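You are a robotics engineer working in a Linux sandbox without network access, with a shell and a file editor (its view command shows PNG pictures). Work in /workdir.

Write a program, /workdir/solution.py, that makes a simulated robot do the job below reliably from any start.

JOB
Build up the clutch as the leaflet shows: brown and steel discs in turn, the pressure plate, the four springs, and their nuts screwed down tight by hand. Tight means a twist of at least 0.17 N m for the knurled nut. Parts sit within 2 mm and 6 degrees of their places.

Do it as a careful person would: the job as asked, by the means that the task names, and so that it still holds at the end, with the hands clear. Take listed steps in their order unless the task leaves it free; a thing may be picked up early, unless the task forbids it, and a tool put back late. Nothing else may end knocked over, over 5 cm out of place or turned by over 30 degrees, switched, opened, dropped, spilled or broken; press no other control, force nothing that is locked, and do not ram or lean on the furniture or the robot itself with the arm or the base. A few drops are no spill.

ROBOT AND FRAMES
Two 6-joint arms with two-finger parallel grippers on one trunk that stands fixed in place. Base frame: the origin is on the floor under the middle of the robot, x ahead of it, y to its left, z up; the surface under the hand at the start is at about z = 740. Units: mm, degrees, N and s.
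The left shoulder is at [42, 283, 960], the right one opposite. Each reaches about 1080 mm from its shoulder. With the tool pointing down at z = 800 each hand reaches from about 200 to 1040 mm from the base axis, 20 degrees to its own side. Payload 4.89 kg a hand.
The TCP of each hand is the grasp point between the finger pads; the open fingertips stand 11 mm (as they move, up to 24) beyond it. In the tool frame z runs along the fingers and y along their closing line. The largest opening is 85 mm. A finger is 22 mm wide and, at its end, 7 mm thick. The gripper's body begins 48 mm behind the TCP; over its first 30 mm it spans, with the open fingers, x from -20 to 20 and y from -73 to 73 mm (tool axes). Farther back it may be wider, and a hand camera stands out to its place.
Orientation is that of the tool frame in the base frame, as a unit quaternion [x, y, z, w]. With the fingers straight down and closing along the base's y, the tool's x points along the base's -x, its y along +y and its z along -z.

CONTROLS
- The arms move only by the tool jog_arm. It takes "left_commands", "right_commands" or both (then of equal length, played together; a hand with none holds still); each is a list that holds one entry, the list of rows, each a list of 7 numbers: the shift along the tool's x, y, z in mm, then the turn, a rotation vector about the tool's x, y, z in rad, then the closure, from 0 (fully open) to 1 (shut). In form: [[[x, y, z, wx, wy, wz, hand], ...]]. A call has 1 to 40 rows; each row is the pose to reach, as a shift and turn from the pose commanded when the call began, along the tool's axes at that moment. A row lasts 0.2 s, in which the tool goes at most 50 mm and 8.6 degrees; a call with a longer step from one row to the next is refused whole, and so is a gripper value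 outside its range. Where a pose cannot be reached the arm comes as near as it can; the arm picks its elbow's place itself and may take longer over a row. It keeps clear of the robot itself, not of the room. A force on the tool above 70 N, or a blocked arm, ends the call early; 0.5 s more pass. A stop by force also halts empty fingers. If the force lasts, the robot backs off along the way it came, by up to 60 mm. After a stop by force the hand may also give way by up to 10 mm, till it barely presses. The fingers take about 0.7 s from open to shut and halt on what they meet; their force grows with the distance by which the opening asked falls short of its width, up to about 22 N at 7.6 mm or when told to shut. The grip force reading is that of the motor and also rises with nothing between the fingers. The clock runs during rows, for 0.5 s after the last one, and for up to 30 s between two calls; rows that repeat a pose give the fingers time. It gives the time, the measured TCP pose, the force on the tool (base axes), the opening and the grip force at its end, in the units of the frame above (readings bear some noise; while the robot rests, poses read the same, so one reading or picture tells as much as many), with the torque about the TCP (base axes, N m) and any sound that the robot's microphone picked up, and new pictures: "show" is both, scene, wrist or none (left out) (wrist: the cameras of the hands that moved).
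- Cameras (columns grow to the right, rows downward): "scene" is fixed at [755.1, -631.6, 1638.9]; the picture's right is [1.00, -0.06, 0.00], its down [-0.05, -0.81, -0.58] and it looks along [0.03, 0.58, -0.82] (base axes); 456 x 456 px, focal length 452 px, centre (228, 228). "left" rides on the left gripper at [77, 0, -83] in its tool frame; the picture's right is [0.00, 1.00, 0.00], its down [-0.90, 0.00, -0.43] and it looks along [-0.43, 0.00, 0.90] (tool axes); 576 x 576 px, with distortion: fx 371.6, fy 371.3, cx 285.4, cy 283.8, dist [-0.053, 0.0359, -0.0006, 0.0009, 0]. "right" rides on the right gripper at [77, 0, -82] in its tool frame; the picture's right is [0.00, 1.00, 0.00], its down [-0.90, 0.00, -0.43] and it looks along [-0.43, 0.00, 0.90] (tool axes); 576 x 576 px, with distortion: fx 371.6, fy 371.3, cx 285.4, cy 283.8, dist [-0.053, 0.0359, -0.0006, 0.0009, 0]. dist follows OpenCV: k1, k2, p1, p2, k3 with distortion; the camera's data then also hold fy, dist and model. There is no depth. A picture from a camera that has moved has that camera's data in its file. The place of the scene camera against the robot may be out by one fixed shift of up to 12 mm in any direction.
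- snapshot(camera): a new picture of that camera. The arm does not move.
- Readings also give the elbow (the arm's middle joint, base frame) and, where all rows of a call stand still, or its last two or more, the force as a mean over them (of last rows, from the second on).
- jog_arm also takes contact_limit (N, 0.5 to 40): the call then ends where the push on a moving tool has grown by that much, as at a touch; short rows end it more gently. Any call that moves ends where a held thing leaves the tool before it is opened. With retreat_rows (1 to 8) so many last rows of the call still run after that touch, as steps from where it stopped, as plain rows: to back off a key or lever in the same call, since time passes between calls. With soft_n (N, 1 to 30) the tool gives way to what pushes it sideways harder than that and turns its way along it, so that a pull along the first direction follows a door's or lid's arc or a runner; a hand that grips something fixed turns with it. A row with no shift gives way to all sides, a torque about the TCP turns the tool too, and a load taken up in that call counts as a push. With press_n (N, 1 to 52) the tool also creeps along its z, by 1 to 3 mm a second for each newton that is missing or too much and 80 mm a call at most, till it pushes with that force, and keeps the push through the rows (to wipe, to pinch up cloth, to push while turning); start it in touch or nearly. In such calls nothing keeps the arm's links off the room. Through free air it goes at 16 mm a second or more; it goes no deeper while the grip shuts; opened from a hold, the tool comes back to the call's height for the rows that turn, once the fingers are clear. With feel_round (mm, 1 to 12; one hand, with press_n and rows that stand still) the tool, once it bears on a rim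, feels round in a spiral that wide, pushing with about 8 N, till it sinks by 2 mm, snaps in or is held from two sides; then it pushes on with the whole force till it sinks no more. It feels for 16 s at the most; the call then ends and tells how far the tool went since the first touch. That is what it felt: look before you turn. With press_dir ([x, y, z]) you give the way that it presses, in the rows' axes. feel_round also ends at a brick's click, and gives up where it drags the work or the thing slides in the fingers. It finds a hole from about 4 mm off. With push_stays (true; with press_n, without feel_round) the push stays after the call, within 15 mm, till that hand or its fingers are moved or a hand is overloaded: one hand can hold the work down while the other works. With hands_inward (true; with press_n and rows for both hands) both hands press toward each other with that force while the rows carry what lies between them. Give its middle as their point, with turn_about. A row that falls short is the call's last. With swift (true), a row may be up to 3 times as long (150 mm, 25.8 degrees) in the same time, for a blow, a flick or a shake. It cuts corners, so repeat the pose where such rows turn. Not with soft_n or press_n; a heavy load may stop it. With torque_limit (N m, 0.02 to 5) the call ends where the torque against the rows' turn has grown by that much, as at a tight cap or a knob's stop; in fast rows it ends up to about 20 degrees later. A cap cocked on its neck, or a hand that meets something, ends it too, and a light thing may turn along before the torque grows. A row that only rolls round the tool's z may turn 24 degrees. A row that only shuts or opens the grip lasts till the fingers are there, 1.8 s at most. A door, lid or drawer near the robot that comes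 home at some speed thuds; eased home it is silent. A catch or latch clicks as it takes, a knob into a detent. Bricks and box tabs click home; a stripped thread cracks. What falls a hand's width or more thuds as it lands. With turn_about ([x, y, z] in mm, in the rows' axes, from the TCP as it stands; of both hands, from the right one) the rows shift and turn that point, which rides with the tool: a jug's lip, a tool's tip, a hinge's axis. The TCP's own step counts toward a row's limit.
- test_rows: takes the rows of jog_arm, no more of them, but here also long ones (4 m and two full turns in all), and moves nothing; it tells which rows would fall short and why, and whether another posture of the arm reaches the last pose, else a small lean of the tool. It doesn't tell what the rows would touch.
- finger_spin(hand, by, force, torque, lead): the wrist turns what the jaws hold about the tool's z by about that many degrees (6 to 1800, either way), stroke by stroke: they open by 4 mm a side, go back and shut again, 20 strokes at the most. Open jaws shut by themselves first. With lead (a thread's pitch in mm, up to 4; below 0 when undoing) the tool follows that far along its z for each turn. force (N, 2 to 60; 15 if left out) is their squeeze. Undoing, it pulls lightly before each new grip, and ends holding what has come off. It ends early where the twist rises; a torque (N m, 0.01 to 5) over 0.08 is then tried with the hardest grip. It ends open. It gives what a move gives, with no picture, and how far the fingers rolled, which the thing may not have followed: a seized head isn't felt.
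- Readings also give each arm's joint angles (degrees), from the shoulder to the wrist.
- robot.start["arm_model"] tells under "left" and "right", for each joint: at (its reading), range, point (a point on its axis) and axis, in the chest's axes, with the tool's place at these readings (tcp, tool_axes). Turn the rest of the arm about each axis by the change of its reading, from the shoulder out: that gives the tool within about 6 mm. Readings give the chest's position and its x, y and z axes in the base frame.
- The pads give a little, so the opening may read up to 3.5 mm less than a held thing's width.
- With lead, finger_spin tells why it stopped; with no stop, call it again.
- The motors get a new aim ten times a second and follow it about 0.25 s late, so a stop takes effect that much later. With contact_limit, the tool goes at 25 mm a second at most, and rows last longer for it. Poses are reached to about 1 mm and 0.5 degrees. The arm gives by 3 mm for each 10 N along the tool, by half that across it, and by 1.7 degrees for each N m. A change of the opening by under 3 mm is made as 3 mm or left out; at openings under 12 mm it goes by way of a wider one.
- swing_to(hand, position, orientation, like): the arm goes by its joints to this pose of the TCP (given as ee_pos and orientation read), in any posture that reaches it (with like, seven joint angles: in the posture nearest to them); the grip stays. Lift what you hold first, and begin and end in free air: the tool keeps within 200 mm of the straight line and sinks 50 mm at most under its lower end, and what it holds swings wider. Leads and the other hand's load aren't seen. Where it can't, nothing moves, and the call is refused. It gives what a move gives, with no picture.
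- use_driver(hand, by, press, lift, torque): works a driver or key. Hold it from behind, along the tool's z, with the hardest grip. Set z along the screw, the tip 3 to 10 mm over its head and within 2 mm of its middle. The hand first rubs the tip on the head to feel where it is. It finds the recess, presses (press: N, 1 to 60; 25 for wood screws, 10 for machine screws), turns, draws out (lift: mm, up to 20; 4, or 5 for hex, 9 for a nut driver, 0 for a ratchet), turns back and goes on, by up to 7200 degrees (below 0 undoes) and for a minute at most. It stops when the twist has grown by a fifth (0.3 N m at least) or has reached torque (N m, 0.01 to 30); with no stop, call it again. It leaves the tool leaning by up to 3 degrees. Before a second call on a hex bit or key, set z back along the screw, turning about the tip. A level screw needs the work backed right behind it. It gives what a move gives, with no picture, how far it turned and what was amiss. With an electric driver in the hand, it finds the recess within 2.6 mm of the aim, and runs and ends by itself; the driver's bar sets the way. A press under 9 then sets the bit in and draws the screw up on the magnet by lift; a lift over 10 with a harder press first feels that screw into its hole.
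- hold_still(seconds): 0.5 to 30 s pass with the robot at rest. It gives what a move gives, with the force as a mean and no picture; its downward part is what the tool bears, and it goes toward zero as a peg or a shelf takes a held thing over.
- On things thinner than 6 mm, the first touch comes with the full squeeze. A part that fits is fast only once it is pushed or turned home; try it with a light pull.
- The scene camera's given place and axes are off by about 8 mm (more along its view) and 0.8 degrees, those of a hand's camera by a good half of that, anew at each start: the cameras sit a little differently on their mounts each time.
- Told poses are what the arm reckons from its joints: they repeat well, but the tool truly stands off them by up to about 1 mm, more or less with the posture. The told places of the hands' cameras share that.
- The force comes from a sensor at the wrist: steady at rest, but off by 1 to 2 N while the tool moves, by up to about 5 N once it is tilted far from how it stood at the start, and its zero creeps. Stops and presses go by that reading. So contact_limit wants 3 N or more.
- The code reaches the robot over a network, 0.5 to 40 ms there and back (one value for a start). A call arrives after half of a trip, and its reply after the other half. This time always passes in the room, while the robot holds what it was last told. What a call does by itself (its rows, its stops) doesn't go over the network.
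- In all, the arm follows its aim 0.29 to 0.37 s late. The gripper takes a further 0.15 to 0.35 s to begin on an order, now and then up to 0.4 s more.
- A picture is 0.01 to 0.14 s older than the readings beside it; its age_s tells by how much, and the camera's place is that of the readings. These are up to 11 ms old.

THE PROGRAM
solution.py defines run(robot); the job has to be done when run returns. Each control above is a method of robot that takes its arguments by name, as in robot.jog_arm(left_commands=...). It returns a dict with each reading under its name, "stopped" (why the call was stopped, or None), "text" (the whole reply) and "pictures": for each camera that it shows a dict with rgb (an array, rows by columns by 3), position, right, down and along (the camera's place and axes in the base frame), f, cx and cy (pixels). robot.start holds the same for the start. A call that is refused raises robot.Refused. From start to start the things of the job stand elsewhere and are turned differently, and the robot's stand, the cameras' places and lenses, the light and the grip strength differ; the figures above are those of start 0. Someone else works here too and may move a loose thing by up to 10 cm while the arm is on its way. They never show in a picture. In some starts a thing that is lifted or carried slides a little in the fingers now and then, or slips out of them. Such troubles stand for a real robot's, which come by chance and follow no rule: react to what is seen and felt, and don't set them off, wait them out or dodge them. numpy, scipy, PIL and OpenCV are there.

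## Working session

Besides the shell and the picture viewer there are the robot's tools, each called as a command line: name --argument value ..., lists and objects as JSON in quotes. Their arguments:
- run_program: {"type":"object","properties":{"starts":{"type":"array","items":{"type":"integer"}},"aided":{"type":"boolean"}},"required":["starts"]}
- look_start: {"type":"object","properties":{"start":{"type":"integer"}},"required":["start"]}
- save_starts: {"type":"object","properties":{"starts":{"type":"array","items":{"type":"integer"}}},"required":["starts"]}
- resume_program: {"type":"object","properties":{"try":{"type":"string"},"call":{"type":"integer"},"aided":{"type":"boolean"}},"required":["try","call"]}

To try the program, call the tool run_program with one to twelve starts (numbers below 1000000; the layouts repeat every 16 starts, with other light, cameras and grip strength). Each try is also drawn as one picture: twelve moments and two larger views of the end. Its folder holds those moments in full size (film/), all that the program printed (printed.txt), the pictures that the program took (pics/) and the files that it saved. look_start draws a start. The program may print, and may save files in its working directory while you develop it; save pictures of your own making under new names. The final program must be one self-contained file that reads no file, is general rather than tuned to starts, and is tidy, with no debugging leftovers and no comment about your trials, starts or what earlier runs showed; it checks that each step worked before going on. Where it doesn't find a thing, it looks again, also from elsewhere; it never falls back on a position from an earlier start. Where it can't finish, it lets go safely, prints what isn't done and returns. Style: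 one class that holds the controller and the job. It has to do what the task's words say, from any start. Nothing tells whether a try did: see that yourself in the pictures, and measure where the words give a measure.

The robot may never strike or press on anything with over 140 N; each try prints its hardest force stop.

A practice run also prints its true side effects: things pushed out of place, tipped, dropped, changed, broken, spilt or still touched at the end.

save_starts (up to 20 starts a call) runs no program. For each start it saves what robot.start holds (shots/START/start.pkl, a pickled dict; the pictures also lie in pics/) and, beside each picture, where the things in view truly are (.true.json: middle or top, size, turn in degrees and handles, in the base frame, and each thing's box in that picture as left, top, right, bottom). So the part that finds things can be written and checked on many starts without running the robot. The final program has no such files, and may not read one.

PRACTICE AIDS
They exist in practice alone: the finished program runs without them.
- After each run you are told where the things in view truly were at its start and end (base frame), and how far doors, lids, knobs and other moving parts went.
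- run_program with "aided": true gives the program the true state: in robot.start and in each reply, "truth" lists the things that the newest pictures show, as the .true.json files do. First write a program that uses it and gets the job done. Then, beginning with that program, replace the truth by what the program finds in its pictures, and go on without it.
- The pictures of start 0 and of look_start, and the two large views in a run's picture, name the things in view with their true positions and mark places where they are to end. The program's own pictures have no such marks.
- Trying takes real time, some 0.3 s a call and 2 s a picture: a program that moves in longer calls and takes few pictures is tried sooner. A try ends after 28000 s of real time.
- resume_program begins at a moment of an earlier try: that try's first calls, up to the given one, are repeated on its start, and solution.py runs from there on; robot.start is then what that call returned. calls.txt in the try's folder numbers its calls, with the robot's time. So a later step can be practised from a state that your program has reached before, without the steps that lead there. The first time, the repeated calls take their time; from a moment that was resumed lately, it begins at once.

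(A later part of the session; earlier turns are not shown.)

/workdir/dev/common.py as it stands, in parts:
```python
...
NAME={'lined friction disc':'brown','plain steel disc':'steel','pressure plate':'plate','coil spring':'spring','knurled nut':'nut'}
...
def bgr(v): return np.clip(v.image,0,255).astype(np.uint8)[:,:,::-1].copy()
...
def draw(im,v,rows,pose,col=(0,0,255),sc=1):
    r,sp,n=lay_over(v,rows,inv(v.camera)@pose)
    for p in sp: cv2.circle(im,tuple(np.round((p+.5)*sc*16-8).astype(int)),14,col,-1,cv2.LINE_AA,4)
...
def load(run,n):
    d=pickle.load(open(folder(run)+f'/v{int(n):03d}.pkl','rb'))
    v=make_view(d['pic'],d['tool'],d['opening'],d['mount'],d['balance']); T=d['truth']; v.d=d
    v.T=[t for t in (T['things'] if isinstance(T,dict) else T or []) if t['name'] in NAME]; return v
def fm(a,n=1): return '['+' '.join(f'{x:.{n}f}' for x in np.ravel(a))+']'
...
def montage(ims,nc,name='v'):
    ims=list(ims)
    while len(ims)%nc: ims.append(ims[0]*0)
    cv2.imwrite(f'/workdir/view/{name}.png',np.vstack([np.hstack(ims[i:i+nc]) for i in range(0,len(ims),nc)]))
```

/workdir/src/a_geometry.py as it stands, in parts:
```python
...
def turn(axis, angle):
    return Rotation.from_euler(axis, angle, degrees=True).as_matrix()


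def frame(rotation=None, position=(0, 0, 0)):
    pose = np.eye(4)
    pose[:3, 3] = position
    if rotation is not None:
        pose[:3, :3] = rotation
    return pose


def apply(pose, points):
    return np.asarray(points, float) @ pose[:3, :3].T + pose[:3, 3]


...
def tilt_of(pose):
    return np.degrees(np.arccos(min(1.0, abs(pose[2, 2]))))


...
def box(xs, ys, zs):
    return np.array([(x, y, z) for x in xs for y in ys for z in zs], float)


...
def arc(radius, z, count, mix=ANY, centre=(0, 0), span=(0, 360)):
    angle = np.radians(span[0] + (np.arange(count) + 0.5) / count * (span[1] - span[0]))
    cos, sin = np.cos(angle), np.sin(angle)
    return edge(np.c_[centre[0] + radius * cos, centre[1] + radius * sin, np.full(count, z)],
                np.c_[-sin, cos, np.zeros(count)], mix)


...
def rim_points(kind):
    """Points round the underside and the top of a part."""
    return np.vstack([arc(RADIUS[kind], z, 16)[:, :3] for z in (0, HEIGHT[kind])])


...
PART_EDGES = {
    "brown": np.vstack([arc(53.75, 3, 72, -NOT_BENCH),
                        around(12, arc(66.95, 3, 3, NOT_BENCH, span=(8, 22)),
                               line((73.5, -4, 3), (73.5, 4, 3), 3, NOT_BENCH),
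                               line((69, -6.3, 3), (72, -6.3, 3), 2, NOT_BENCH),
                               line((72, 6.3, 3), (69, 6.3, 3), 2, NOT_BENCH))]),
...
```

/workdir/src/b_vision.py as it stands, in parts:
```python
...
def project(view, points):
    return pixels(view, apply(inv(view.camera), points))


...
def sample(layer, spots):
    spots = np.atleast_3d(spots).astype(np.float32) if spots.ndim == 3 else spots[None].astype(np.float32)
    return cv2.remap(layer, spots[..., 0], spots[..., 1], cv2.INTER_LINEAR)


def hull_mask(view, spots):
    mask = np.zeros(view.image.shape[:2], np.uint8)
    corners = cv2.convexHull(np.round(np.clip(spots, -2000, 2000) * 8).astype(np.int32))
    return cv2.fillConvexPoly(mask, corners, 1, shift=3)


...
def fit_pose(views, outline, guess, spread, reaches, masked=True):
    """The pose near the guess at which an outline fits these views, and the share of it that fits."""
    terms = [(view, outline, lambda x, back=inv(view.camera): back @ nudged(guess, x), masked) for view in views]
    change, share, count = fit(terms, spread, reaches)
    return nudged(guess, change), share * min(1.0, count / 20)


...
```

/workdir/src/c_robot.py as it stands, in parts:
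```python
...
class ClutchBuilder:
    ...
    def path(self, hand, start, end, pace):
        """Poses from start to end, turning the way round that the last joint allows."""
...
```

```bash
cd /workdir; cat dev/tail.py; echo ------; cat dev/job_drop.py; echo ------; cat dev/build.sh dev/lg.sh; echo -----; cat dev/common.py dev/off.py dev/sv.py; ls runs | tail -30
```

```text
# ---- dev harness
import pickle, sys, time, traceback
NAME={'lined friction disc':'brown','plain steel disc':'steel','pressure plate':'plate','coil spring':'spring','knurled nut':'nut'}
def fm(a,n=1): return '['+' '.join(f'{x:.{n}f}' for x in np.ravel(a))+']'
def rv(P): return np.degrees(Rotation.from_matrix(P[:3,:3]).as_rotvec())
QUIET=1
class Spy:
    def __init__(s,r): s.r=r; s.start=r.start; s.Refused=r.Refused; s.n=0; s.last=None; s.snap=None; s.log=open('log.txt','w')
    def __getattr__(s,k):
        f=getattr(s.r,k)
        def g(**kw):
            s.n+=1; r=f(**kw); s.last=r
            if k=='snapshot': s.snap=r; return r
            if k=='test_rows': return r
            h=kw.get('hand') or ('left' if 'left_commands' in kw else 'right' if 'right_commands' in kw else 'left')
            rows=kw.get(h+'_commands',[[]])[0]; o={a:b for a,b in kw.items() if 'commands' not in a and a!='hand'}
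            who='>'.join([f.name for f in traceback.extract_stack()[:-1] if f.name not in('jog','run','g','<module>','_run_module_as_main','_run_code','job','build')][-3:])
            if 'settle' not in who and not(QUIET and not r['stopped'] and 'heard' not in r['text'] and ('>'+who).split('>')[-2] in('travel','park')): print(s.n,who,h[0],len(rows),o or '',f"t{r['time']:.0f}",fm(r[h+'_ee_pos']),'F',fm(r[h+'_wrist_force']),'M',fm(r[h+'_moment'],2),'op',r[h+'_opening'],r[h+'_grasp_force'],(r['stopped'] or '')[:60],*[l for l in r['text'].split('\n') if l.split(':')[0] not in KNOWN and not l.startswith('stopped') and 'joints allow' not in l],file=s.log,flush=True)
            return r
        return g
KNOWN={'time','chest position','chest axes',''}|{h+'_'+k for h in HANDS for k in('ee_pos','orientation','wrist_force','moment','opening','grasp_force','joint angles','elbow','mean force')}
def say(spy,*a): print(*a,file=spy.log,flush=True)
class Dev(ClutchBuilder):
    nv=0
    def truth(s,kind,pose):
        T=s.robot.snap.get('truth') if s.robot.snap else None
        if not T: return ''
        T=T['things'] if isinstance(T,dict) else T
        c=apply(pose,(0,0,HEIGHT[kind]/2)); tt=[t for t in T if NAME.get(t['name'])==kind]
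        if not tt: return 'no truth'
        t=min(tt,key=lambda t:norm(c-t['centre']))
        return f"est-true {fm(c-t['centre'])} tilt {tilt_of(pose):.1f}/{t['tilt']} yaw {wrap(yaw_of(pose)-t['yaw'],90 if kind=='plate' else 30):.1f}"
    def look(s,hand):
        v=super().look(hand); s.nv+=1; r=s.robot.snap; who=traceback.extract_stack()[-2].name
        name=f'v{s.robot.n:03d}'
        pickle.dump(dict(pic=r['pictures'][hand],tool=v.tool,opening=v.opening,mount=s.mount[hand],balance=s.balance[hand],truth=r.get('truth'),who=who,hand=hand,jig=s.jig,bench=s.bench),open(name+'.pkl','wb'))
        T=r.get('truth'); extra=''
        if T and s.jig is not None and norm(v.tool[:2,3]-s.jig[:2,3])<90:
            T=T['things'] if isinstance(T,dict) else T
            extra=' '.join(f"{NAME[t['name']][:2]}{fm(np.array(t['centre'])-s.jig[:3,3])}t{t['tilt']}y{wrap(t['yaw'],30):.0f}" for t in T if t['name'] in NAME and norm(np.array(t['centre'][:2])-s.jig[:2,3])<70)
        say(s.robot,s.robot.n,'LOOK',who,hand[0],extra); return v
    def in_hand(s,*a,**k):
        held=s.load.held; ok=super().in_hand(*a,**k); new=fit_held.pose; kind=s.load.kind
        d=inv(held)@new; say(s.robot,'   in_hand',kind,'' if ok else 'LOST',f'{fit_held.share:.2f}','change',fm(new[:3,3]-held[:3,3]),fm(rv(d)),s.truth(kind,s.tool(s.load.hand)@new))
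        return ok
    def note(name):
        def f(s,*a,**k):
            d=' '.join(x if isinstance(x,str) else x.kind+fm(x.pose[:3,3],0)+f't{tilt_of(x.pose):.0f}' if hasattr(x,'kind') else '' for x in a)
            if name in('mount_part','tighten'): s.mark(name+' '+d)
            else: say(s.robot,'>>',s.robot.n,name,d)
            t=time.process_time(); r=getattr(ClutchBuilder,name)(s,*a,**k)
            if r is False: say(s.robot,'<< FALSE',s.robot.n,name)
            return r
        return f
    for _n in 'mount_part tighten pick relay carry put_down recover wipe flat_part_sits small_part_sits survey empty_hand'.split(): locals()[_n]=note(_n)
    def settle(s,hand,target,*a):
        n=s.robot.n; super().settle(hand,target,*a); say(s.robot,'   settled',s.robot.n-n,fm(s.tool(hand)[:3,3]-target[:3,3],2),f'{angle_between(s.tool(hand),target):.2f}')
    def mark(s,name):
        st={k:v for k,v in s.__dict__.items() if k not in('robot','reading','haul','move')}
        pickle.dump(st,open(f'state_{s.robot.n:03d}.pkl','wb')); say(s.robot,'== MARK',s.robot.n,name)
    def locate_jig(s):
        super().locate_jig(); say(s.robot,'jig',fm(s.jig[:3,3],2),f'{yaw_of(s.jig):.2f}','offset',fm(s.offset['left'][:3,3],2))
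        say(s.robot,'things',*[t.kind[:2]+fm(t.pose[:2,3],0) for t in s.things])
_fit_held=fit_held
def fit_held(*a):
    h,sh=_fit_held(*a); fit_held.share=sh; fit_held.pose=h; return h,sh
_fib,_hop=find_in_basket,height_on_post
def find_in_basket(v,k,J,seat):
    p=_fib(v,k,J,seat); say(SPY[0],'   basket',k,f'{seat:.1f}',None if p is None else fm(p[:3,3]-J[:3,3])+f' t{tilt_of(p):.1f} y{wrap(yaw_of(p),30):.1f}'); return p
def height_on_post(v,k,*a):
    h=_hop(v,k,*a); say(SPY[0],'   post',k,h and round(h,1)); return h
SPY=[]
def run(robot):
    spy=Spy(robot); b=Dev(spy); SPY.append(spy)
    try: job(b); b.mark('end')
    except Exception: traceback.print_exc(file=spy.log); traceback.print_exc()
    spy.log.flush()
def restore(b,path):
    b.__dict__.update(pickle.load(open(path,'rb'))); b.robot.n=int(path[-7:-4])
def which(b):
    for i in range(16):
        if norm(np.subtract(pickle.load(open(f'/workdir/shots/{i}/start.pkl','rb'))['left_ee_pos'],b.robot.start['left_ee_pos']))<1.5: return i
    return int(b.robot.start['left_ee_pos'][0]*10)
------
def job(b):
    i=which(b); rng=np.random.default_rng(i+SEED); done=set(); orig=b.haul
    def haul(target):
        key=len(b.mounted); kind=b.load.kind
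        if key in done or b.load.hand!='left' or b.off_jig(target@b.load.held)>60 or kind not in KINDS: return orig(target)
        done.add(key); d=rng.choice(DIST[kind]); mv=b.move
        def move(hand,*poses,**k):
            b.move=mv; end=(poses[-1]@b.load.held)[:2,3]
            fine=[p for a,c in zip(poses,poses[1:]) for p in b.path(hand,a,c,3)]
            n=next(j for j,p in enumerate(fine) if norm((p@b.load.held)[:2,3]-end)<=d+1.6)
            ps=fine[:n+1][::-1][::8][::-1]+fine[n+8:n+25:8]
            rows=[b.row(hand,p) for p in ps]; m=len(fine[:n+1][::-1][::8])
            for r in rows[max(0,m-2):]: r[6]=1-(WIDTH[kind]+8)/85
            say(b.robot,'!! DROP',kind,d); b.jog(hand,rows+rows[-1:]*2); b.open_to(hand,0); return False
        b.move=move; return orig(target)
    b.haul=haul; b.build()
------
#!/bin/bash
# build.sh [jobfile]: dev build
cd /workdir; cat src/a_geometry.py <(echo; echo) src/b_vision.py src/c_robot.py dev/tail.py ${1:-dev/job.py} > solution.py; python dev/undef.py
#!/bin/bash
# lg.sh run[_start] [from-pattern] [n] [width]
r=${1%_*}; s=${1#*_}; [ "$s" = "$1" ] && s='*'
f=$(ls -d /workdir/runs/$(printf %03d $r)_start$s | head -1)/log.txt
sed -n "/${2:-.}/,\$p" $f | sed -E 's/ (br|st|pl|sp)\[[-0-9. ]*\]t[01]y-?[0-9]+//g' | grep -v "pick>open_to\|LOOK find\|LOOK pick\|settled" | cut -c1-${4:-170} | head -${3:-60}
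-----
import sys,pickle,json,time,glob
DEBUG=0
exec(open('/workdir/src/a_geometry.py').read()+open('/workdir/src/b_vision.py').read())
NAME={'lined friction disc':'brown','plain steel disc':'steel','pressure plate':'plate','coil spring':'spring','knurled nut':'nut'}
def cal(pic,tool,op):
    told=inv(tool)@camera_frame(pic); v=make_view(pic,tool,op,told,np.ones(3)); M,sh=find_mount(v,told); return M,find_balance(v,M),sh
def start_view(i,h):
    s=pickle.load(open(f'/workdir/shots/{i}/start.pkl','rb'))
    pic=s['pictures'][h]; tool=frame(Rotation.from_quat(s[h+'_orientation']).as_matrix(),s[h+'_ee_pos']); op=s[h+'_opening']
    M,W,sh=cal(pic,tool,op); return make_view(pic,tool,op,M,W),sh
COL={'bench':(120,90,60),'dark':(0,0,0),'steel':(255,255,255),'brown':(30,80,140),'spring':(0,255,255),'nut':(0,100,255)}
def bgr(v): return np.clip(v.image,0,255).astype(np.uint8)[:,:,::-1].copy()
def paint(v):
    o=np.full(v.image.shape,(160,0,160),np.uint8)
    for k,c in COL.items(): o[v.colour[k]>0]=c
    return o
def draw(im,v,rows,pose,col=(0,0,255),sc=1):
    r,sp,n=lay_over(v,rows,inv(v.camera)@pose)
    for p in sp: cv2.circle(im,tuple(np.round((p+.5)*sc*16-8).astype(int)),14,col,-1,cv2.LINE_AA,4)
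def folder(run):
    run=str(run)
    if '_' in run: a,b=run.split('_'); return f'/workdir/runs/{int(a):03d}_start{b}'
    return sorted(glob.glob(f'/workdir/runs/{int(run):03d}_*'))[0]
def load(run,n):
    d=pickle.load(open(folder(run)+f'/v{int(n):03d}.pkl','rb'))
    v=make_view(d['pic'],d['tool'],d['opening'],d['mount'],d['balance']); T=d['truth']; v.d=d
    v.T=[t for t in (T['things'] if isinstance(T,dict) else T or []) if t['name'] in NAME]; return v
def fm(a,n=1): return '['+' '.join(f'{x:.{n}f}' for x in np.ravel(a))+']'
def rv(P): return np.degrees(Rotation.from_matrix(P[:3,:3]).as_rotvec())
def montage(ims,nc,name='v'):
    ims=list(ims)
    while len(ims)%nc: ims.append(ims[0]*0)
    cv2.imwrite(f'/workdir/view/{name}.png',np.vstack([np.hstack(ims[i:i+nc]) for i in range(0,len(ims),nc)]))
exec(open('/workdir/dev/common.py').read())
exec(open('/workdir/src/c_robot.py').read())
def builder(run,n):
    f=folder(run); i=int(f.split('start')[1])%16
    b=ClutchBuilder(SimpleNamespace(start=pickle.load(open(f'/workdir/shots/{i}/start.pkl','rb'))))
    b.__dict__.update(pickle.load(open(f'{f}/state_{n:03d}.pkl','rb'))); return b
# sv.py scale ncol crop run:n ... : montage of saved views (run = 14_2 or 7; a bare n keeps the last run)
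import sys,pickle,cv2,numpy as np,glob
def folder(run):
    if '_' in run: a,b=run.split('_'); return f'/workdir/runs/{int(a):03d}_start{b}'
    return sorted(glob.glob(f'/workdir/runs/{int(run):03d}_*'))[0]
sc=float(sys.argv[1]); nc=int(sys.argv[2]); c=[0,0,576,576] if sys.argv[3]=='-' else list(map(int,sys.argv[3].split(',')))
ims=[]
for n in sys.argv[4:]:
    if ':' in n: run,n=n.split(':')
    d=pickle.load(open(f'{folder(run)}/v{int(n):03d}.pkl','rb')); im=cv2.resize(d['pic']['rgb'][c[1]:c[3],c[0]:c[2],::-1],None,fx=sc,fy=sc,interpolation=cv2.INTER_CUBIC if sc>=1 else cv2.INTER_AREA)
    cv2.putText(im,f"{run}:{n} {d['who']}",(3,14),0,0.45,(0,255,255),1); ims.append(im)
while len(ims)%nc: ims.append(ims[0]*0)
cv2.imwrite('/workdir/view/v.png',np.vstack([np.hstack(ims[i:i+nc]) for i in range(0,len(ims),nc)]))
013_start10
013_start15
013_start5
013_start9
014_start2
014_start3
014_start4
014_start6
014_start7
014_start8
015_start1
015_start13
015_start2
015_start3
015_start5
015_start9
016_start0
016_start10
016_start11
016_start12
016_start4
016_start6
016_start7
016_start8
017_start0
017_start10
017_start12
017_start4
017_start6
017_start7
```

```bash
cd /workdir; for s in 10 6; do echo "=== $s"; grep -n "DROP\|MARK\|recover\|FALSE\|basket\|>> .* pick\|Stopped\|force\|heard" runs/017_start$s/log.txt | cut -c1-170 | head -70; done; ls runs/017_start6 | head -30; cat runs/017_start6/printed.txt | tail -5
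```

```text
=== 10
19:== MARK 22 mount_part brown
20:>> 22 pick left brown[937 477 751]t1 
24:28 f>pick>move l 8 {'contact_limit': 5} t57 [950.9 536.5 774.1] F [0.0 -0.1 -0.3] M [-0.02 -0.01 0.00] op 37.7 0.3 stopped in row 8 (left hand): the force on the tool 
30:!! DROP brown 100
33:<< FALSE 33 carry
34:>> 33 recover 
38:37 recover>look_from>open_to l 3  t75 [856.3 195.8 1069.4] F [0.2 1.1 -0.8] M [-0.16 0.04 -0.03] op 85.3 0.0 
42:   basket brown 46.3 None
44:   basket brown 46.3 None
45:<< FALSE 42 flat_part_sits
46:>> 42 pick left brown[901 250 754]t2 
68:   basket brown 46.3 [-0.4 -0.5 45.8] t0.2 y-0.0
69:== MARK 60 mount_part steel
70:>> 60 pick left steel[936 297 752]t0 
80:!! DROP steel 130
83:<< FALSE 70 carry
84:>> 70 recover 
88:74 recover>look_from>open_to l 3  t139 [866.0 215.5 1070.4] F [-0.2 0.4 -1.3] M [-0.05 -0.02 0.00] op 85.3 0.1 
92:   basket steel 49.3 None
94:   basket steel 49.3 None
95:<< FALSE 79 flat_part_sits
96:>> 79 pick left steel[924 257 752]t10 
118:   basket steel 49.3 [0.0 0.0 49.3] t0.0 y-0.0
119:== MARK 100 mount_part brown
120:>> 100 pick left brown[758 297 753]t0 
130:!! DROP brown 30
133:<< FALSE 111 carry
134:>> 111 recover 
138:115 recover>look_from>open_to l 3  t206 [850.1 165.5 1070.3] F [0.2 0.3 -1.1] M [-0.05 0.04 -0.03] op 85.3 0.1 
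142:   basket brown 51.3 None
144:   basket brown 51.3 None
145:<< FALSE 120 flat_part_sits
146:>> 120 pick left brown[936 -97 752]t0 
159:131 f>carry>move l 6 {'contact_limit': 6} t234 [879.7 166.9 843.4] F [-0.6 1.6 0.1] M [-0.19 -0.03 -0.01] op 19.5 31.2 stopped in row 3 (left hand): the force on the 
163:137 f>carry>move l 5 {'contact_limit': 6} t241 [878.8 166.9 831.8] F [-0.8 2.2 -0.2] M [-0.13 -0.10 0.00] op 19.5 30.9 stopped in row 4 (left hand): the force on the 
172:   basket brown 51.3 [0.2 -0.5 51.0] t0.3 y-0.0
173:== MARK 147 mount_part steel
174:>> 147 pick left steel[729 480 752]t10 
178:152 f>pick>move l 8 {'contact_limit': 5} t266 [738.1 539.3 766.7] F [-0.6 0.5 0.4] M [-0.05 -0.09 0.00] op 32.8 0.1 stopped in row 8 (left hand): the force on the too
184:!! DROP steel 20
187:<< FALSE 157 carry
188:>> 157 recover 
192:161 recover>look_from>open_to l 3  t285 [849.4 158.7 1070.3] F [0.4 0.8 -0.4] M [-0.11 0.06 -0.03] op 85.3 0.1 
196:   basket steel 54.3 None
198:   basket steel 54.3 None
199:<< FALSE 166 flat_part_sits
=== 6
19:== MARK 22 mount_part brown
20:>> 22 pick left brown[886 476 751]t1 
24:27 f>pick>move l 8 {'contact_limit': 5} t54 [868.6 536.0 775.8] F [0.3 0.0 1.2] M [0.00 0.03 0.00] op 36.7 0.1 stopped in row 8 (left hand): the force on the tool chan
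30:!! DROP brown 45
33:<< FALSE 32 carry
34:>> 32 recover 
38:36 recover>look_from>open_to l 3  t72 [802.0 164.1 1070.1] F [0.4 -0.7 -0.3] M [0.10 0.05 -0.01] op 85.1 0.1 
42:   basket brown 46.3 None
44:   basket brown 46.3 None
45:<< FALSE 41 flat_part_sits
46:>> 41 pick left brown[887 -97 754]t0 
68:   basket brown 46.3 [-0.7 -0.6 70.7] t16.6 y-0.5
69:<< FALSE 64 flat_part_sits
70:>> 64 pick left brown[830 100 812]t17 
77:<< FALSE 71 pick
81:   basket brown 46.3 [-0.7 -0.3 65.6] t16.0 y-0.3
82:<< FALSE 74 flat_part_sits
83:>> 74 pick left brown[830 100 807]t16 
89:<< FALSE 80 pick
90:>> 80 recover 
94:84 recover>look_from>open_to l 3  t157 [797.8 156.1 1071.3] F [-0.4 -0.5 -0.2] M [0.07 -0.06 -0.02] op 85.1 0.0 
98:   basket brown 46.3 [-0.9 -0.3 66.4] t15.3 y-0.3
99:<< FALSE 87 flat_part_sits
100:>> 87 pick left brown[830 100 807]t15 
106:<< FALSE 93 pick
107:>> 93 recover 
111:97 recover>look_from>open_to l 3  t179 [798.1 155.4 1071.1] F [-0.2 -0.6 0.3] M [0.08 -0.03 -0.03] op 84.8 0.2 
115:   basket brown 46.3 [-0.7 -0.2 66.6] t15.1 y-0.4
116:<< FALSE 100 flat_part_sits
117:>> 100 pick left brown[830 100 808]t15 
126:<< FALSE 108 carry
127:>> 108 recover 
131:<< FALSE 109 put_down
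134:113 recover>look_from>open_to l 3  t208 [842.1 101.5 1071.2] F [0.0 -0.3 -0.3] M [0.03 0.01 -0.02] op 85.1 0.1 
138:   basket brown 46.3 None
140:   basket brown 46.3 None
141:<< FALSE 118 flat_part_sits
142:>> 118 pick left brown[708 296 753]t0 
155:129 f>carry>move l 6 {'contact_limit': 6} t233 [832.0 163.8 838.5] F [1.1 -0.9 2.1] M [0.14 0.10 0.00] op 19.3 37.7 stopped in row 5 (left hand): the force on the too
159:135 f>carry>move l 4 {'contact_limit': 6} t240 [832.5 163.7 838.3] F [-2.6 -1.0 5.7] M [0.16 0.03 0.00] op 19.3 37.6 stopped in row 4 (left hand): the force on the to
163:141 f>carry>move l 4 {'contact_limit': 6} t246 [832.4 163.5 838.3] F [-3.1 -0.6 5.5] M [0.08 0.04 0.00] op 19.3 37.5 stopped in row 4 (left hand): the force on the to
167:147 f>carry>move l 4 {'contact_limit': 6} t252 [832.5 163.6 838.4] F [-1.6 -0.1 4.0] M [0.03 0.08 0.00] op 19.3 37.5 stopped in row 3 (left hand): the force on the to
171:153 f>carry>move l 4 {'contact_limit': 6} t259 [832.8 163.4 838.3] F [-2.8 -0.4 4.7] M [0.05 0.04 0.00] op 19.3 38.0 stopped in row 4 (left hand): the force on the to
175:159 f>carry>move l 4 {'contact_limit': 6} t265 [832.7 163.6 838.4] F [-2.0 -0.5 3.7] M [0.10 0.08 -0.01] op 19.3 37.3 stopped in row 3 (left hand): the force on the t
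177:<< FALSE 163 carry
178:>> 163 recover 
182:<< FALSE 164 put_down
185:<< FALSE 165 put_down
188:167 f>put_down>move l 19 {'contact_limit': 3} t284 [665.1 188.7 765.0] F [1.3 -0.4 1.0] M [0.07 0.15 0.01] op 19.3 38.4 stopped in row 16 (left hand): the force on th
191:171 recover>look_from>open_to l 3  t292 [635.0 188.8 1070.6] F [0.3 -0.2 0.0] M [0.01 0.04 -0.02] op 85.1 0.1 
195:   basket brown 46.3 None
197:   basket brown 46.3 None
198:<< FALSE 176 flat_part_sits
199:>> 176 pick left brown[647 127 741]t0 
212:188 f>carry>move l 6 {'contact_limit': 6} t318 [831.5 163.6 841.0] F [-0.1 -0.6 2.4] M [0.12 -0.09 0.01] op 19.6 37.8 stopped in row 6 (left hand): the force on the t
216:194 f>carry>move l 4 {'contact_limit': 6} t325 [831.9 162.6 838.5] F [-0.9 0.0 3.8] M [-0.06 0.03 -0.02] op 19.6 37.9 stopped in row 4 (left hand): the force on the t
220:200 f>carry>move l 4 {'contact_limit': 6} t332 [832.5 161.7 837.9] F [-0.6 -0.9 2.6] M [0.04 0.05 0.01] op 19.6 37.3 stopped in row 4 (left hand): the force on the to
224:206 f>carry>move l 4 {'contact_limit': 6} t338 [831.5 160.6 837.7] F [0.0 -0.3 3.1] M [0.05 -0.04 0.01] op 19.6 37.9 stopped in row 4 (left hand): the force on the to
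228:212 f>carry>move l 4 {'contact_limit': 6} t345 [832.4 159.7 837.5] F [-2.7 -1.6 4.1] M [0.08 -0.07 -0.01] op 19.6 37.6 stopped in row 4 (left hand): the force on the 
232:218 f>carry>move l 4 {'contact_limit': 6} t352 [832.2 158.5 836.9] F [-1.7 -0.4 4.6] M [0.02 0.08 0.04] op 19.6 37.7 stopped in row 4 (left hand): the force on the to
234:<< FALSE 222 carry
235:>> 222 recover 
238:<< FALSE 222 put_down
241:<< FALSE 223 put_down
244:225 f>put_down>move l 18 {'contact_limit': 3} t367 [674.3 -221.8 767.8] F [-0.4 -1.3 0.7] M [0.18 -0.07 0.03] op 19.6 37.8 stopped in row 15 (left hand): the force on
247:229 recover>look_from>open_to l 3  t376 [627.9 -203.6 1071.1] F [0.5 -0.5 -0.3] M [0.06 0.07 -0.02] op 85.1 0.1 
251:   basket brown 46.3 None
253:   basket brown 46.3 None
254:<< FALSE 234 flat_part_sits
255:>> 234 pick left brown[632 -264 742]t0 
calls.txt
film
film.png
log.txt
pics
printed.txt
solution.py
state_022.pkl
v003.pkl
v005.pkl
v008.pkl
v010.pkl
v012.pkl
v014.pkl
v016.pkl
v018.pkl
v020.pkl
v022.pkl
v024.pkl
v026.pkl
v030.pkl
v037.pkl
v039.pkl
v041.pkl
v043.pkl
v045.pkl
v051.pkl
v053.pkl
v059.pkl
v064.pkl
    t=time.process_time(); r=getattr(ClutchBuilder,name)(s,*a,**k)
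                             ~~~~~~~~~~~~~~~~~~~~~~~~~~~^^^^^^^^^^
  File "solution.py", line 1232, in mount_part
    raise RuntimeError(f"a {NAMES[kind]} could not be put in its place")
RuntimeError: a brown disc could not be put in its place
```

View /workdir/start0/pics/000_scene.png

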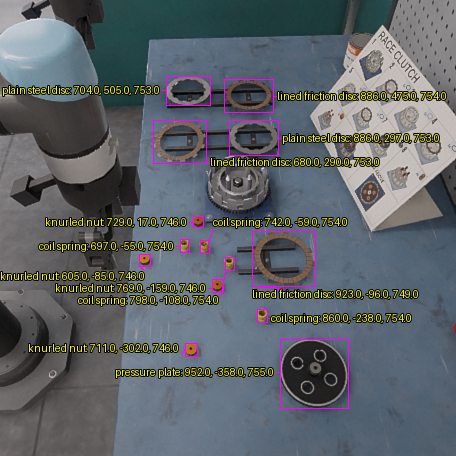

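```bash
cd /workdir; grep -n "DROP\|MARK\|recover$\|FALSE\|basket\|>> .* pick\|Stopped\|force on\|heard" runs/017_start7/log.txt | cut -c1-150 | head -50; python dev/sv.py 0.8 3 - 17_6:37 39 41 17_10:162 164 166
```

```text
20:== MARK 24 mount_part brown
21:>> 24 pick left brown[937 477 751]t1 
25:30 f>pick>move l 8 {'contact_limit': 5} t59 [916.7 535.5 774.2] F [-1.1 0.1 1.1] M [0.01 -0.14 0.01] op 36.8 0.0 stopped in row 8 (left hand): the 
31:!! DROP brown 130
34:<< FALSE 35 carry
43:   basket brown 46.3 None
45:   basket brown 46.3 None
46:<< FALSE 44 flat_part_sits
47:>> 44 pick left brown[900 253 754]t2 
69:   basket brown 46.3 [0.2 0.2 45.7] t0.4 y0.0
70:== MARK 62 mount_part steel
71:>> 62 pick left steel[935 297 752]t0 
81:!! DROP steel 80
84:<< FALSE 72 carry
93:   basket steel 49.3 None
95:   basket steel 49.3 None
96:<< FALSE 81 flat_part_sits
97:>> 81 pick left steel[911 250 752]t0 
119:   basket steel 49.3 [0.0 0.0 49.3] t0.0 y0.0
120:== MARK 100 mount_part brown
121:>> 100 pick left brown[758 298 752]t0 
131:!! DROP brown 80
134:<< FALSE 112 carry
143:   basket brown 51.3 None
145:   basket brown 51.3 None
146:<< FALSE 121 flat_part_sits
147:>> 121 pick left brown[936 -96 752]t0 
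160:133 f>carry>move l 6 {'contact_limit': 6} t233 [880.5 167.1 836.8] F [0.1 0.5 2.3] M [0.07 -0.01 -0.01] op 19.6 35.8 stopped in row 6 (left hand):
164:139 f>carry>move l 5 {'contact_limit': 6} t240 [878.7 167.5 831.5] F [0.8 0.9 0.6] M [-0.03 0.08 0.00] op 19.6 35.8 stopped in row 5 (left hand): 
168:145 f>carry>move l 5 {'contact_limit': 6} t246 [878.9 167.8 829.9] F [0.2 2.0 1.2] M [0.15 0.01 -0.02] op 19.6 36.3 stopped in row 3 (left hand): 
172:151 f>carry>move l 5 {'contact_limit': 6} t253 [877.2 164.8 832.9] F [-0.9 5.7 0.4] M [0.02 -0.08 -0.03] op 19.6 35.9 stopped in row 4 (left hand)
181:   basket brown 51.3 [0.5 0.6 63.9] t10.8 y0.4
182:<< FALSE 161 flat_part_sits
183:>> 161 pick left brown[881 101 804]t11 
204:   basket brown 51.3 [0.3 0.3 63.8] t10.8 y0.4
205:<< FALSE 183 flat_part_sits
206:>> 183 pick left brown[880 101 804]t11 
218:192 f>carry>move l 6 {'contact_limit': 6} t315 [816.2 100.8 833.8] F [-0.4 0.5 0.7] M [-0.06 -0.01 0.01] op 19.2 36.1 stopped in row 6 (left hand)
222:196 f>carry>move l 5 {'contact_limit': 6} t319 [817.1 101.7 831.8] F [-0.1 0.2 0.2] M [-0.01 0.03 0.00] op 19.6 36.0 stopped in row 5 (left hand):
226:202 f>carry>move l 4 {'contact_limit': 6} t325 [817.7 102.2 830.0] F [0.8 -1.1 0.7] M [0.19 0.04 0.01] op 19.6 36.1 stopped in row 4 (left hand): 
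235:   basket brown 51.3 [-0.0 -0.0 62.9] t10.0 y0.3
236:<< FALSE 212 flat_part_sits
237:>> 212 pick left brown[880 100 803]t10 
258:   basket brown 51.3 [-0.1 0.0 63.3] t10.4 y0.4
259:<< FALSE 231 flat_part_sits
260:>> 231 pick left brown[880 100 803]t10 
272:241 f>carry>move l 6 {'contact_limit': 6} t386 [816.3 99.6 832.9] F [0.0 0.6 0.9] M [-0.01 0.05 0.02] op 19.2 36.0 stopped in row 6 (left hand): t
276:246 f>carry>move l 5 {'contact_limit': 6} t391 [817.0 100.3 831.0] F [-0.2 0.0 0.2] M [0.00 0.00 0.01] op 19.2 36.0 stopped in row 5 (left hand): 
285:   basket brown 51.3 [-0.0 0.1 63.1] t10.1 y0.4
286:<< FALSE 256 flat_part_sits
```

View /workdir/view/v.png

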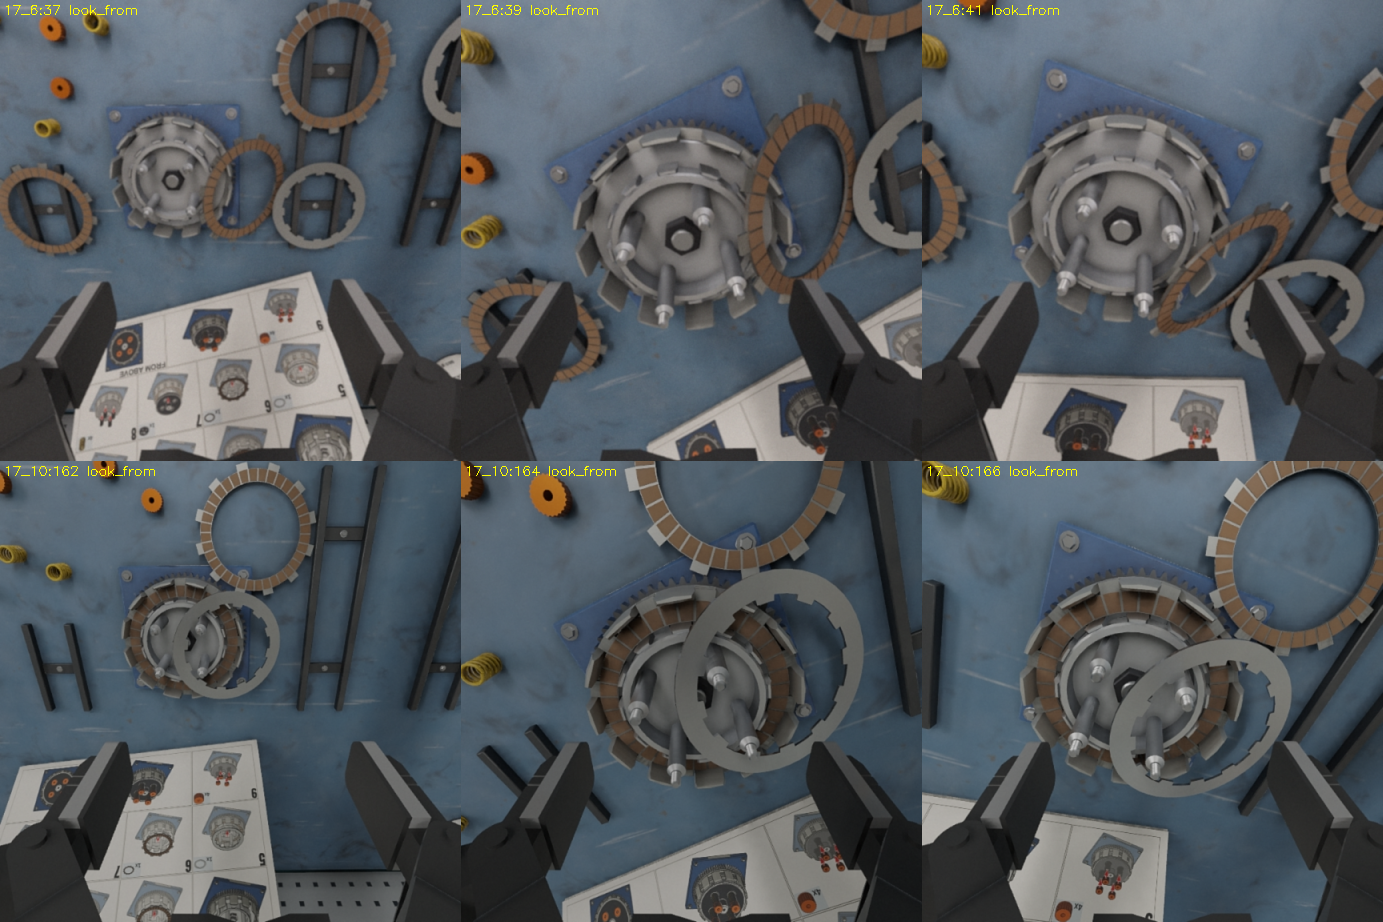

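```bash
cd /workdir; cat > dev/t_lean0.py <<'E'
exec(open('/workdir/dev/common.py').read())
import os
for r in sorted(glob.glob('/workdir/runs/01[5-7]_*')):
    run=str(int(os.path.basename(r)[:3]))+'_'+r.split('start')[1]; last=None
    for f in sorted(glob.glob(r+'/v*.pkl')):
        d=pickle.load(open(f,'rb'))
        if d['who']!='look_from' or d['jig'] is None or not d['truth']: continue
        T=d['truth']; T=T['things'] if isinstance(T,dict) else T
        J=d['jig']; c=d['tool'][:3,3]-J[:3,3]
        if norm(c[:2])>150: continue
        odd=[f"{NAME[t['name']][:2]}{fm(np.array(t['centre'])-J[:3,3],0)}t{t['tilt']}" for t in T if t['name'] in NAME and NAME[t['name']] in('brown','steel','plate') and 8<norm(np.array(t['centre'][:2])-J[:2,3])<160 and t['centre'][2]-J[2,3]>22]
        if odd and odd!=last: print(run,f[-7:-4],fm(c,0),*odd)
        last=odd
print(T[0])
E
python dev/t_lean0.py | cut -c1-200 | head -50; dev/lg.sh 15_5 "." 2000 200 | grep -n "LOST\|heard\|leaves\|left the" | head
```

```text
15_5 039 [-33 64 330] br[-0 14 71]t1
17_0 038 [-26 95 330] br[33 144 23]t10
17_10 116 [-30 66 330] br[-58 96 43]t34
17_10 147 [-20 10 160] br[-99 96 36]t28
17_10 162 [-31 59 330] st[5 55 69]t18
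17_12 038 [-29 64 330] br[11 147 25]t11
17_6 037 [-29 64 329] br[17 91 46]t38
17_6 064 [-20 10 160] br[19 99 49]t30
17_6 074 [-20 10 160] br[23 113 55]t18
17_6 085 [-33 56 330] br[28 114 46]t26
17_6 098 [-33 55 330] br[29 114 46]t26
17_6 114 [11 1 330] br[-3 63 70]t9 br[29 114 46]t26
17_6 174 [-20 9 162] br[-5 63 70]t10 br[27 114 46]t26
17_6 232 [-20 11 159] br[-2 65 71]t8 br[29 117 47]t26
17_6 280 [-19 9 160] br[-0 65 73]t5
17_6 322 [-19 10 160] br[-1 64 72]t2
17_6 356 [-20 10 161] br[-1 62 71]t2
17_6 378 [-20 10 160] br[-1 63 70]t1
17_6 410 [-20 11 161] br[-1 63 72]t3
17_6 465 [-20 10 161] br[-1 59 64]t29
17_6 483 [-32 64 330] br[-7 39 95]t32 br[-21 60 57]t48
17_6 505 [-30 -63 330] br[-28 -23 367]t80 br[-9 39 97]t29 br[-19 60 57]t48
17_6 507 [-20 9 160] br[6 65 197]t103 br[-9 39 97]t29 br[-19 60 57]t48
17_6 509 [-20 10 160] br[-34 52 196]t84 br[-9 39 97]t29 br[-19 60 57]t48
17_7 117 [-37 73 330] br[-51 88 42]t34
17_7 161 [-20 11 160] br[-57 89 61]t10
17_7 183 [-19 10 160] br[-57 89 62]t9
17_7 212 [-20 10 160] br[-57 89 67]t6
17_7 231 [-21 10 160] br[-57 89 65]t7
17_7 256 [-20 10 160] br[-57 89 67]t6
17_7 273 [-20 11 160] br[-57 89 65]t6
17_7 293 [-20 10 161] br[-57 89 64]t7
17_7 335 [-19 10 161] br[-57 89 63]t10
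{'name': 'lined friction disc', 'centre': [823.0, 189.0, 803.0], 'size': [147.0, 147.0, 3.0], 'yaw': -83.0, 'tilt': 10, 'foot_top_z': [785.0, 822.0]}
27:34 carry>haul>move l 21  t67 [879.8 113.2 849.1] F [0.4 -0.4 0.7] M [0.07 0.04 0.00] op 0.0 35.3 stopped in row 21 (left hand): the held thing left the tool;
```

```bash
cd /workdir; cat > dev/t_lean.py <<'E'
exec(open('/workdir/dev/common.py').read())

def plain(view, kind):
    """Where the picture shows the colour of this kind's face."""
    if kind != "steel":
        return view.colour["dark" if kind == "plate" else kind]
    grey = np.log(cv2.GaussianBlur(view.image.mean(2), (0, 0), 1.2) + 6)
    return view.colour[kind] * (np.hypot(*np.gradient(grey)) < 0.012)

def sweep(views, kind, middle, hide):
    body, voids = ((14, 58), [(72, 84)]) if kind == "plate" else ((56, 65), [(36, 46), (78, 86)])
    layers=[]
    for view in views:
        free=view.free*(1-hide(view)); layers.append(np.dstack([plain(view,kind)*free,free]).astype(np.float32))
    cell=3.0
    steps=np.arange(-75,76)*cell
    grid=box(steps,steps,(0,)).reshape(len(steps),len(steps),3)
    c=np.arange(-29,30)*cell; radius=np.hypot(*np.meshgrid(c,c))
    ring=lambda a,b:((radius>=a)&(radius<=b)).astype(np.float32)/((radius>=a)&(radius<=b)).sum()
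    out=[]
    for tilt in range(0,70,10):
        for yaw in np.linspace(0,360,max(1,round(36*np.sin(np.radians(tilt)))),endpoint=False):
            R=turn('z',yaw)@turn('y',tilt)
            for off in range(-60,121,12):
                plane=frame(R,middle)@frame(None,(0,0,off)); pts=apply(plane,grid)
                m=sum(sample(l,project(v,pts)) for v,l in zip(views,layers))/len(views)
                f=lambda k:cv2.filter2D(m,-1,k,borderType=cv2.BORDER_CONSTANT)
                b=f(ring(*body)); score=b[...,0]/np.maximum(b[...,1],0.5)
                for void in voids:
                    b=f(ring(*void)); score-=0.5*b[...,0]/np.maximum(b[...,1],0.05)
                score[pts[...,2]-60*np.sin(np.radians(tilt))<middle[2]-50-12]=0
                i=np.unravel_index(score.argmax(),score.shape); out.append((score[i],frame(R,pts[i])))
    return sorted(out,key=lambda e:-e[0])

def rims(kind):
    return {"brown": np.vstack([arc(53.75, 3, 60), arc(66.95, 3, 60)]),
            "steel": np.vstack([arc(53.0, 2, 60), arc(67.0, 2, 90)]),
            "plate": PART_EDGES["plate"][:120]}[kind]
if __name__=='__main__':
    ims=[]
    for run,ns,kind,top in [('17_6',(37,39,41),'brown',0),('17_10',(162,164,166),'steel',1),('17_10',(116,118,120),'brown',0),('17_7',(117,119,121),'brown',0)]:
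        views=[load(run,n) for n in ns]; J=views[0].d['jig']
        T=[t for t in views[0].T if NAME[t['name']]==kind]; t=min([t for t in T if t['centre'][2]-J[2,3]>22 and norm(np.array(t['centre'][:2])-J[:2,3])>8],key=lambda t:norm(np.array(t['centre'][:2])-J[:2,3]))
        others=[frame(None,np.array(o['centre'])) for o in T if o is not t and o['centre'][2]-J[2,3]<22]
        def hide(v):
            m=np.zeros(v.free.shape,np.uint8)
            for p in others: m|=hull_mask(v,project(v,apply(p,rim_points(kind))))
            return m
        t0=time.process_time(); out=sweep(views,kind,J[:3,3]+(0,0,50),hide); print(run,kind,'true',fm(np.array(t['centre'])-J[:3,3],0),t['tilt'],f'{time.process_time()-t0:.1f}s')
        for s,p in out[:4]:
            q,sh=fit_pose(views,lambda e:rims(kind),p,(10,10,10,.2,.2,0),(12,9,7,5,4,3,2))
            print('  ',f'{s:.2f}',fm(p[:3,3]-J[:3,3],0),f'{tilt_of(p):.0f}','->',fm(q[:3,3]-J[:3,3],1),f'{tilt_of(q):.1f} {sh:.2f}')
        for v in views[:2]:
            im=bgr(v); im[plain(v,kind)>0]=(0,200,0); draw(im,v,rims(kind),out[0][1]); ims.append(cv2.resize(im,None,fx=.6,fy=.6))
    montage(ims,4)
E
python dev/t_lean.py
```

```text
17_6 brown true [17 91 46] 38 39.0s
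   0.96 [16 90 52] 40 -> [16.9 90.3 45.6] 38.5 0.84
   0.58 [23 93 36] 30 -> [16.9 90.3 45.7] 38.5 0.85
   0.54 [23 95 31] 40 -> [17.2 89.5 43.7] 40.0 0.67
   0.52 [21 95 35] 40 -> [21.4 97.3 28.1] 40.4 0.39
17_10 steel true [5 55 69] 18 40.5s
   0.85 [6 57 67] 20 -> [4.7 54.9 68.3] 17.6 0.73
   0.70 [8 55 65] 10 -> [4.8 54.9 68.3] 17.6 0.68
   0.70 [6 55 59] 20 -> [4.7 54.9 68.3] 17.6 0.75
   0.69 [9 56 55] 10 -> [4.8 54.9 68.2] 17.6 0.71
17_10 brown true [-58 96 43] 34 41.9s
   0.92 [-56 97 41] 30 -> [-58.1 95.6 42.1] 34.2 0.87
   0.85 [-62 98 47] 40 -> [-58.4 95.5 46.4] 35.9 0.49
   0.71 [-56 98 30] 30 -> [-58.0 95.6 42.0] 34.2 0.85
   0.69 [-56 103 24] 30 -> [-58.1 95.6 42.1] 34.2 0.87
17_7 brown true [-51 88 42] 34 39.4s
   0.87 [-49 91 32] 30 -> [-50.6 87.7 40.8] 33.4 0.86
   0.86 [-51 88 47] 30 -> [-50.6 87.7 40.8] 33.4 0.87
   0.81 [-53 91 40] 40 -> [-50.6 87.8 40.7] 33.3 0.89
   0.76 [-52 87 36] 30 -> [-50.6 87.7 40.8] 33.3 0.86
```

View /workdir/view/v.png

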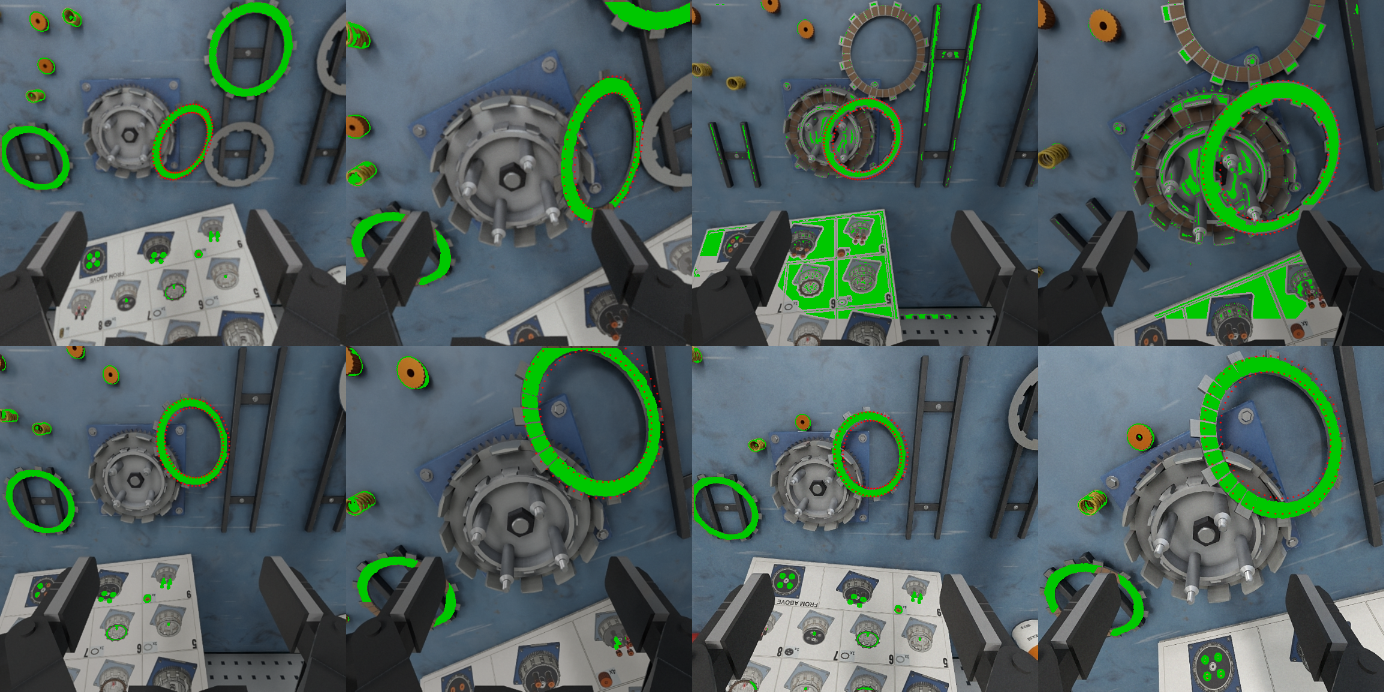

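```bash
cd /workdir; dev/lg.sh 17_6 "^>> 487 pick" 22 200; echo; grep -n "70 N\|over 70\|blocked\|F \[[-0-9. ]*[0-9][0-9]\.[0-9]" runs/017_start7/log.txt | cut -c1-220 | head; grep -n "stopped" runs/017_start7/calls.txt | grep -v "changed\|grown" | head -5 | cut -c1-300; python dev/sv.py 0.6 4 - 17_6:483 493 505 507
```

```text
>> 487 pick left brown[649 173 741]t0 
489 LOOK look_from l 
496 f>pick>move l 8 {'contact_limit': 5} t763 [648.7 110.2 763.8] F [0.5 0.3 2.4] M [-0.05 0.06 0.02] op 36.7 0.0 stopped in row 8 (left hand): the force on the tool changed 
498 f>pick>move l 5  t767 [648.8 109.9 808.8] F [-0.1 -0.9 0.3] M [0.08 0.02 -0.03] op 19.6 38.7 
>> 498 carry 
499 LOOK in_hand l 
   in_hand brown  0.93 change [-0.3 0.3 0.2] [0.0 -0.2 -0.1] est-true [0.3 0.8 1.5] tilt 0.5/0 yaw -0.1
500 haul>haul>move l 15  t771 [831.8 36.2 850.3] F [0.9 -0.2 0.1] M [0.00 0.15 -0.01] op 5.6 36.1 
<< FALSE 500 carry
>> 500 recover 
>> 500 empty_hand 
501 empty_hand>let_go>open_to l 3  t773 [831.8 36.4 850.3] F [1.1 -0.1 0.1] M [-0.02 0.17 -0.01] op 32.8 0.3 
502 empty_hand>let_go>move l 5  t775 [831.7 36.7 900.3] F [0.6 -0.4 -0.8] M [0.03 0.10 -0.02] op 32.8 0.0 
504 recover>look_from>open_to l 3  t779 [801.6 37.0 1070.9] F [1.3 -0.4 -0.5] M [0.01 0.20 -0.02] op 85.1 0.1 
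505 LOOK look_from l br[-28.1 -23.1 367.0]t80y1 br[-9.1 38.9 97.0]t29y12 br[-19.1 59.9 57.0]t48y9
>> 505 flat_part_sits brown
507 LOOK look_from l br[5.9 64.9 197.0]t103y7 br[-9.1 38.9 97.0]t29y12 br[-19.1 59.9 57.0]t48y9
   basket brown 46.3 None
509 LOOK look_from l br[-34.1 51.9 196.0]t84y-11 br[-9.1 38.9 97.0]t29y12 br[-19.1 59.9 57.0]t48y9
   basket brown 46.3 None
<< FALSE 509 flat_part_sits
Traceback (most recent call last):

164:139 f>carry>move l 5 {'contact_limit': 6} t240 [878.7 167.5 831.5] F [0.8 0.9 0.6] M [-0.03 0.08 0.00] op 19.6 35.8 stopped in row 5 (left hand): the force on the tool changed  stops so far: 1, the hardest at 70 N
168:145 f>carry>move l 5 {'contact_limit': 6} t246 [878.9 167.8 829.9] F [0.2 2.0 1.2] M [0.15 0.01 -0.02] op 19.6 36.3 stopped in row 3 (left hand): the force on the tool changed  stops so far: 1, the hardest at 70 N
172:151 f>carry>move l 5 {'contact_limit': 6} t253 [877.2 164.8 832.9] F [-0.9 5.7 0.4] M [0.02 -0.08 -0.03] op 19.6 35.9 stopped in row 4 (left hand): the force on the tool changed  stops so far: 1, the hardest at 70 N
176:157 put_in>let_go>open_to l 3  t260 [877.3 166.0 830.9] F [-0.2 1.3 1.0] M [-0.14 -0.03 -0.02] op 33.2 0.2  stops so far: 1, the hardest at 70 N
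177:158 put_in>let_go>move l 5  t261 [877.3 161.9 874.4] F [-0.1 0.8 -0.7] M [-0.12 -0.04 -0.02] op 33.2 0.1  stops so far: 1, the hardest at 70 N
179:160 inspect>look_from>open_to l 3  t266 [860.0 110.9 900.1] F [0.5 0.0 0.2] M [0.01 0.08 0.00] op 85.2 0.0  stops so far: 1, the hardest at 70 N
186:167 f>pick>move l 8 {'contact_limit': 5} t277 [821.3 99.1 834.0] F [-0.3 0.0 0.4] M [0.01 -0.04 0.01] op 37.2 0.1  stops so far: 1, the hardest at 70 N
187:168 f>pick>open_to l 3  t279 [821.0 99.0 834.1] F [-2.3 -0.4 -0.3] M [-0.05 -0.05 0.02] op 19.2 36.4  stops so far: 1, the hardest at 70 N
188:169 f>pick>move l 5  t281 [821.6 99.9 879.5] F [-0.6 0.5 -1.0] M [-0.05 -0.04 0.00] op 19.2 35.6  stops so far: 1, the hardest at 70 N
192:171 haul>haul>move l 20  t285 [880.0 164.0 844.1] F [-0.3 1.0 -0.9] M [-0.12 -0.05 0.01] op 19.2 36.1  stops so far: 1, the hardest at 70 NTraceback (most recent call last):
  File "/workdir/dev/sv.py", line 10, in <module>
    d=pickle.load(open(f'{folder(run)}/v{int(n):03d}.pkl','rb')); im=cv2.resize(d['pic']['rgb'][c[1]:c[3],c[0]:c[2],::-1],None,fx=sc,fy=sc,interpolation=cv2.INTER_CUBIC if sc>=1 else cv2.INTER_AREA)
                  ~~~~^^^^^^^^^^^^^^^^^^^^^^^^^^^^^^^^^^^^^^^^^
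FileNotFoundError: [Errno 2] No such file or directory: '/workdir/runs/017_start6/v493.pkl'
```

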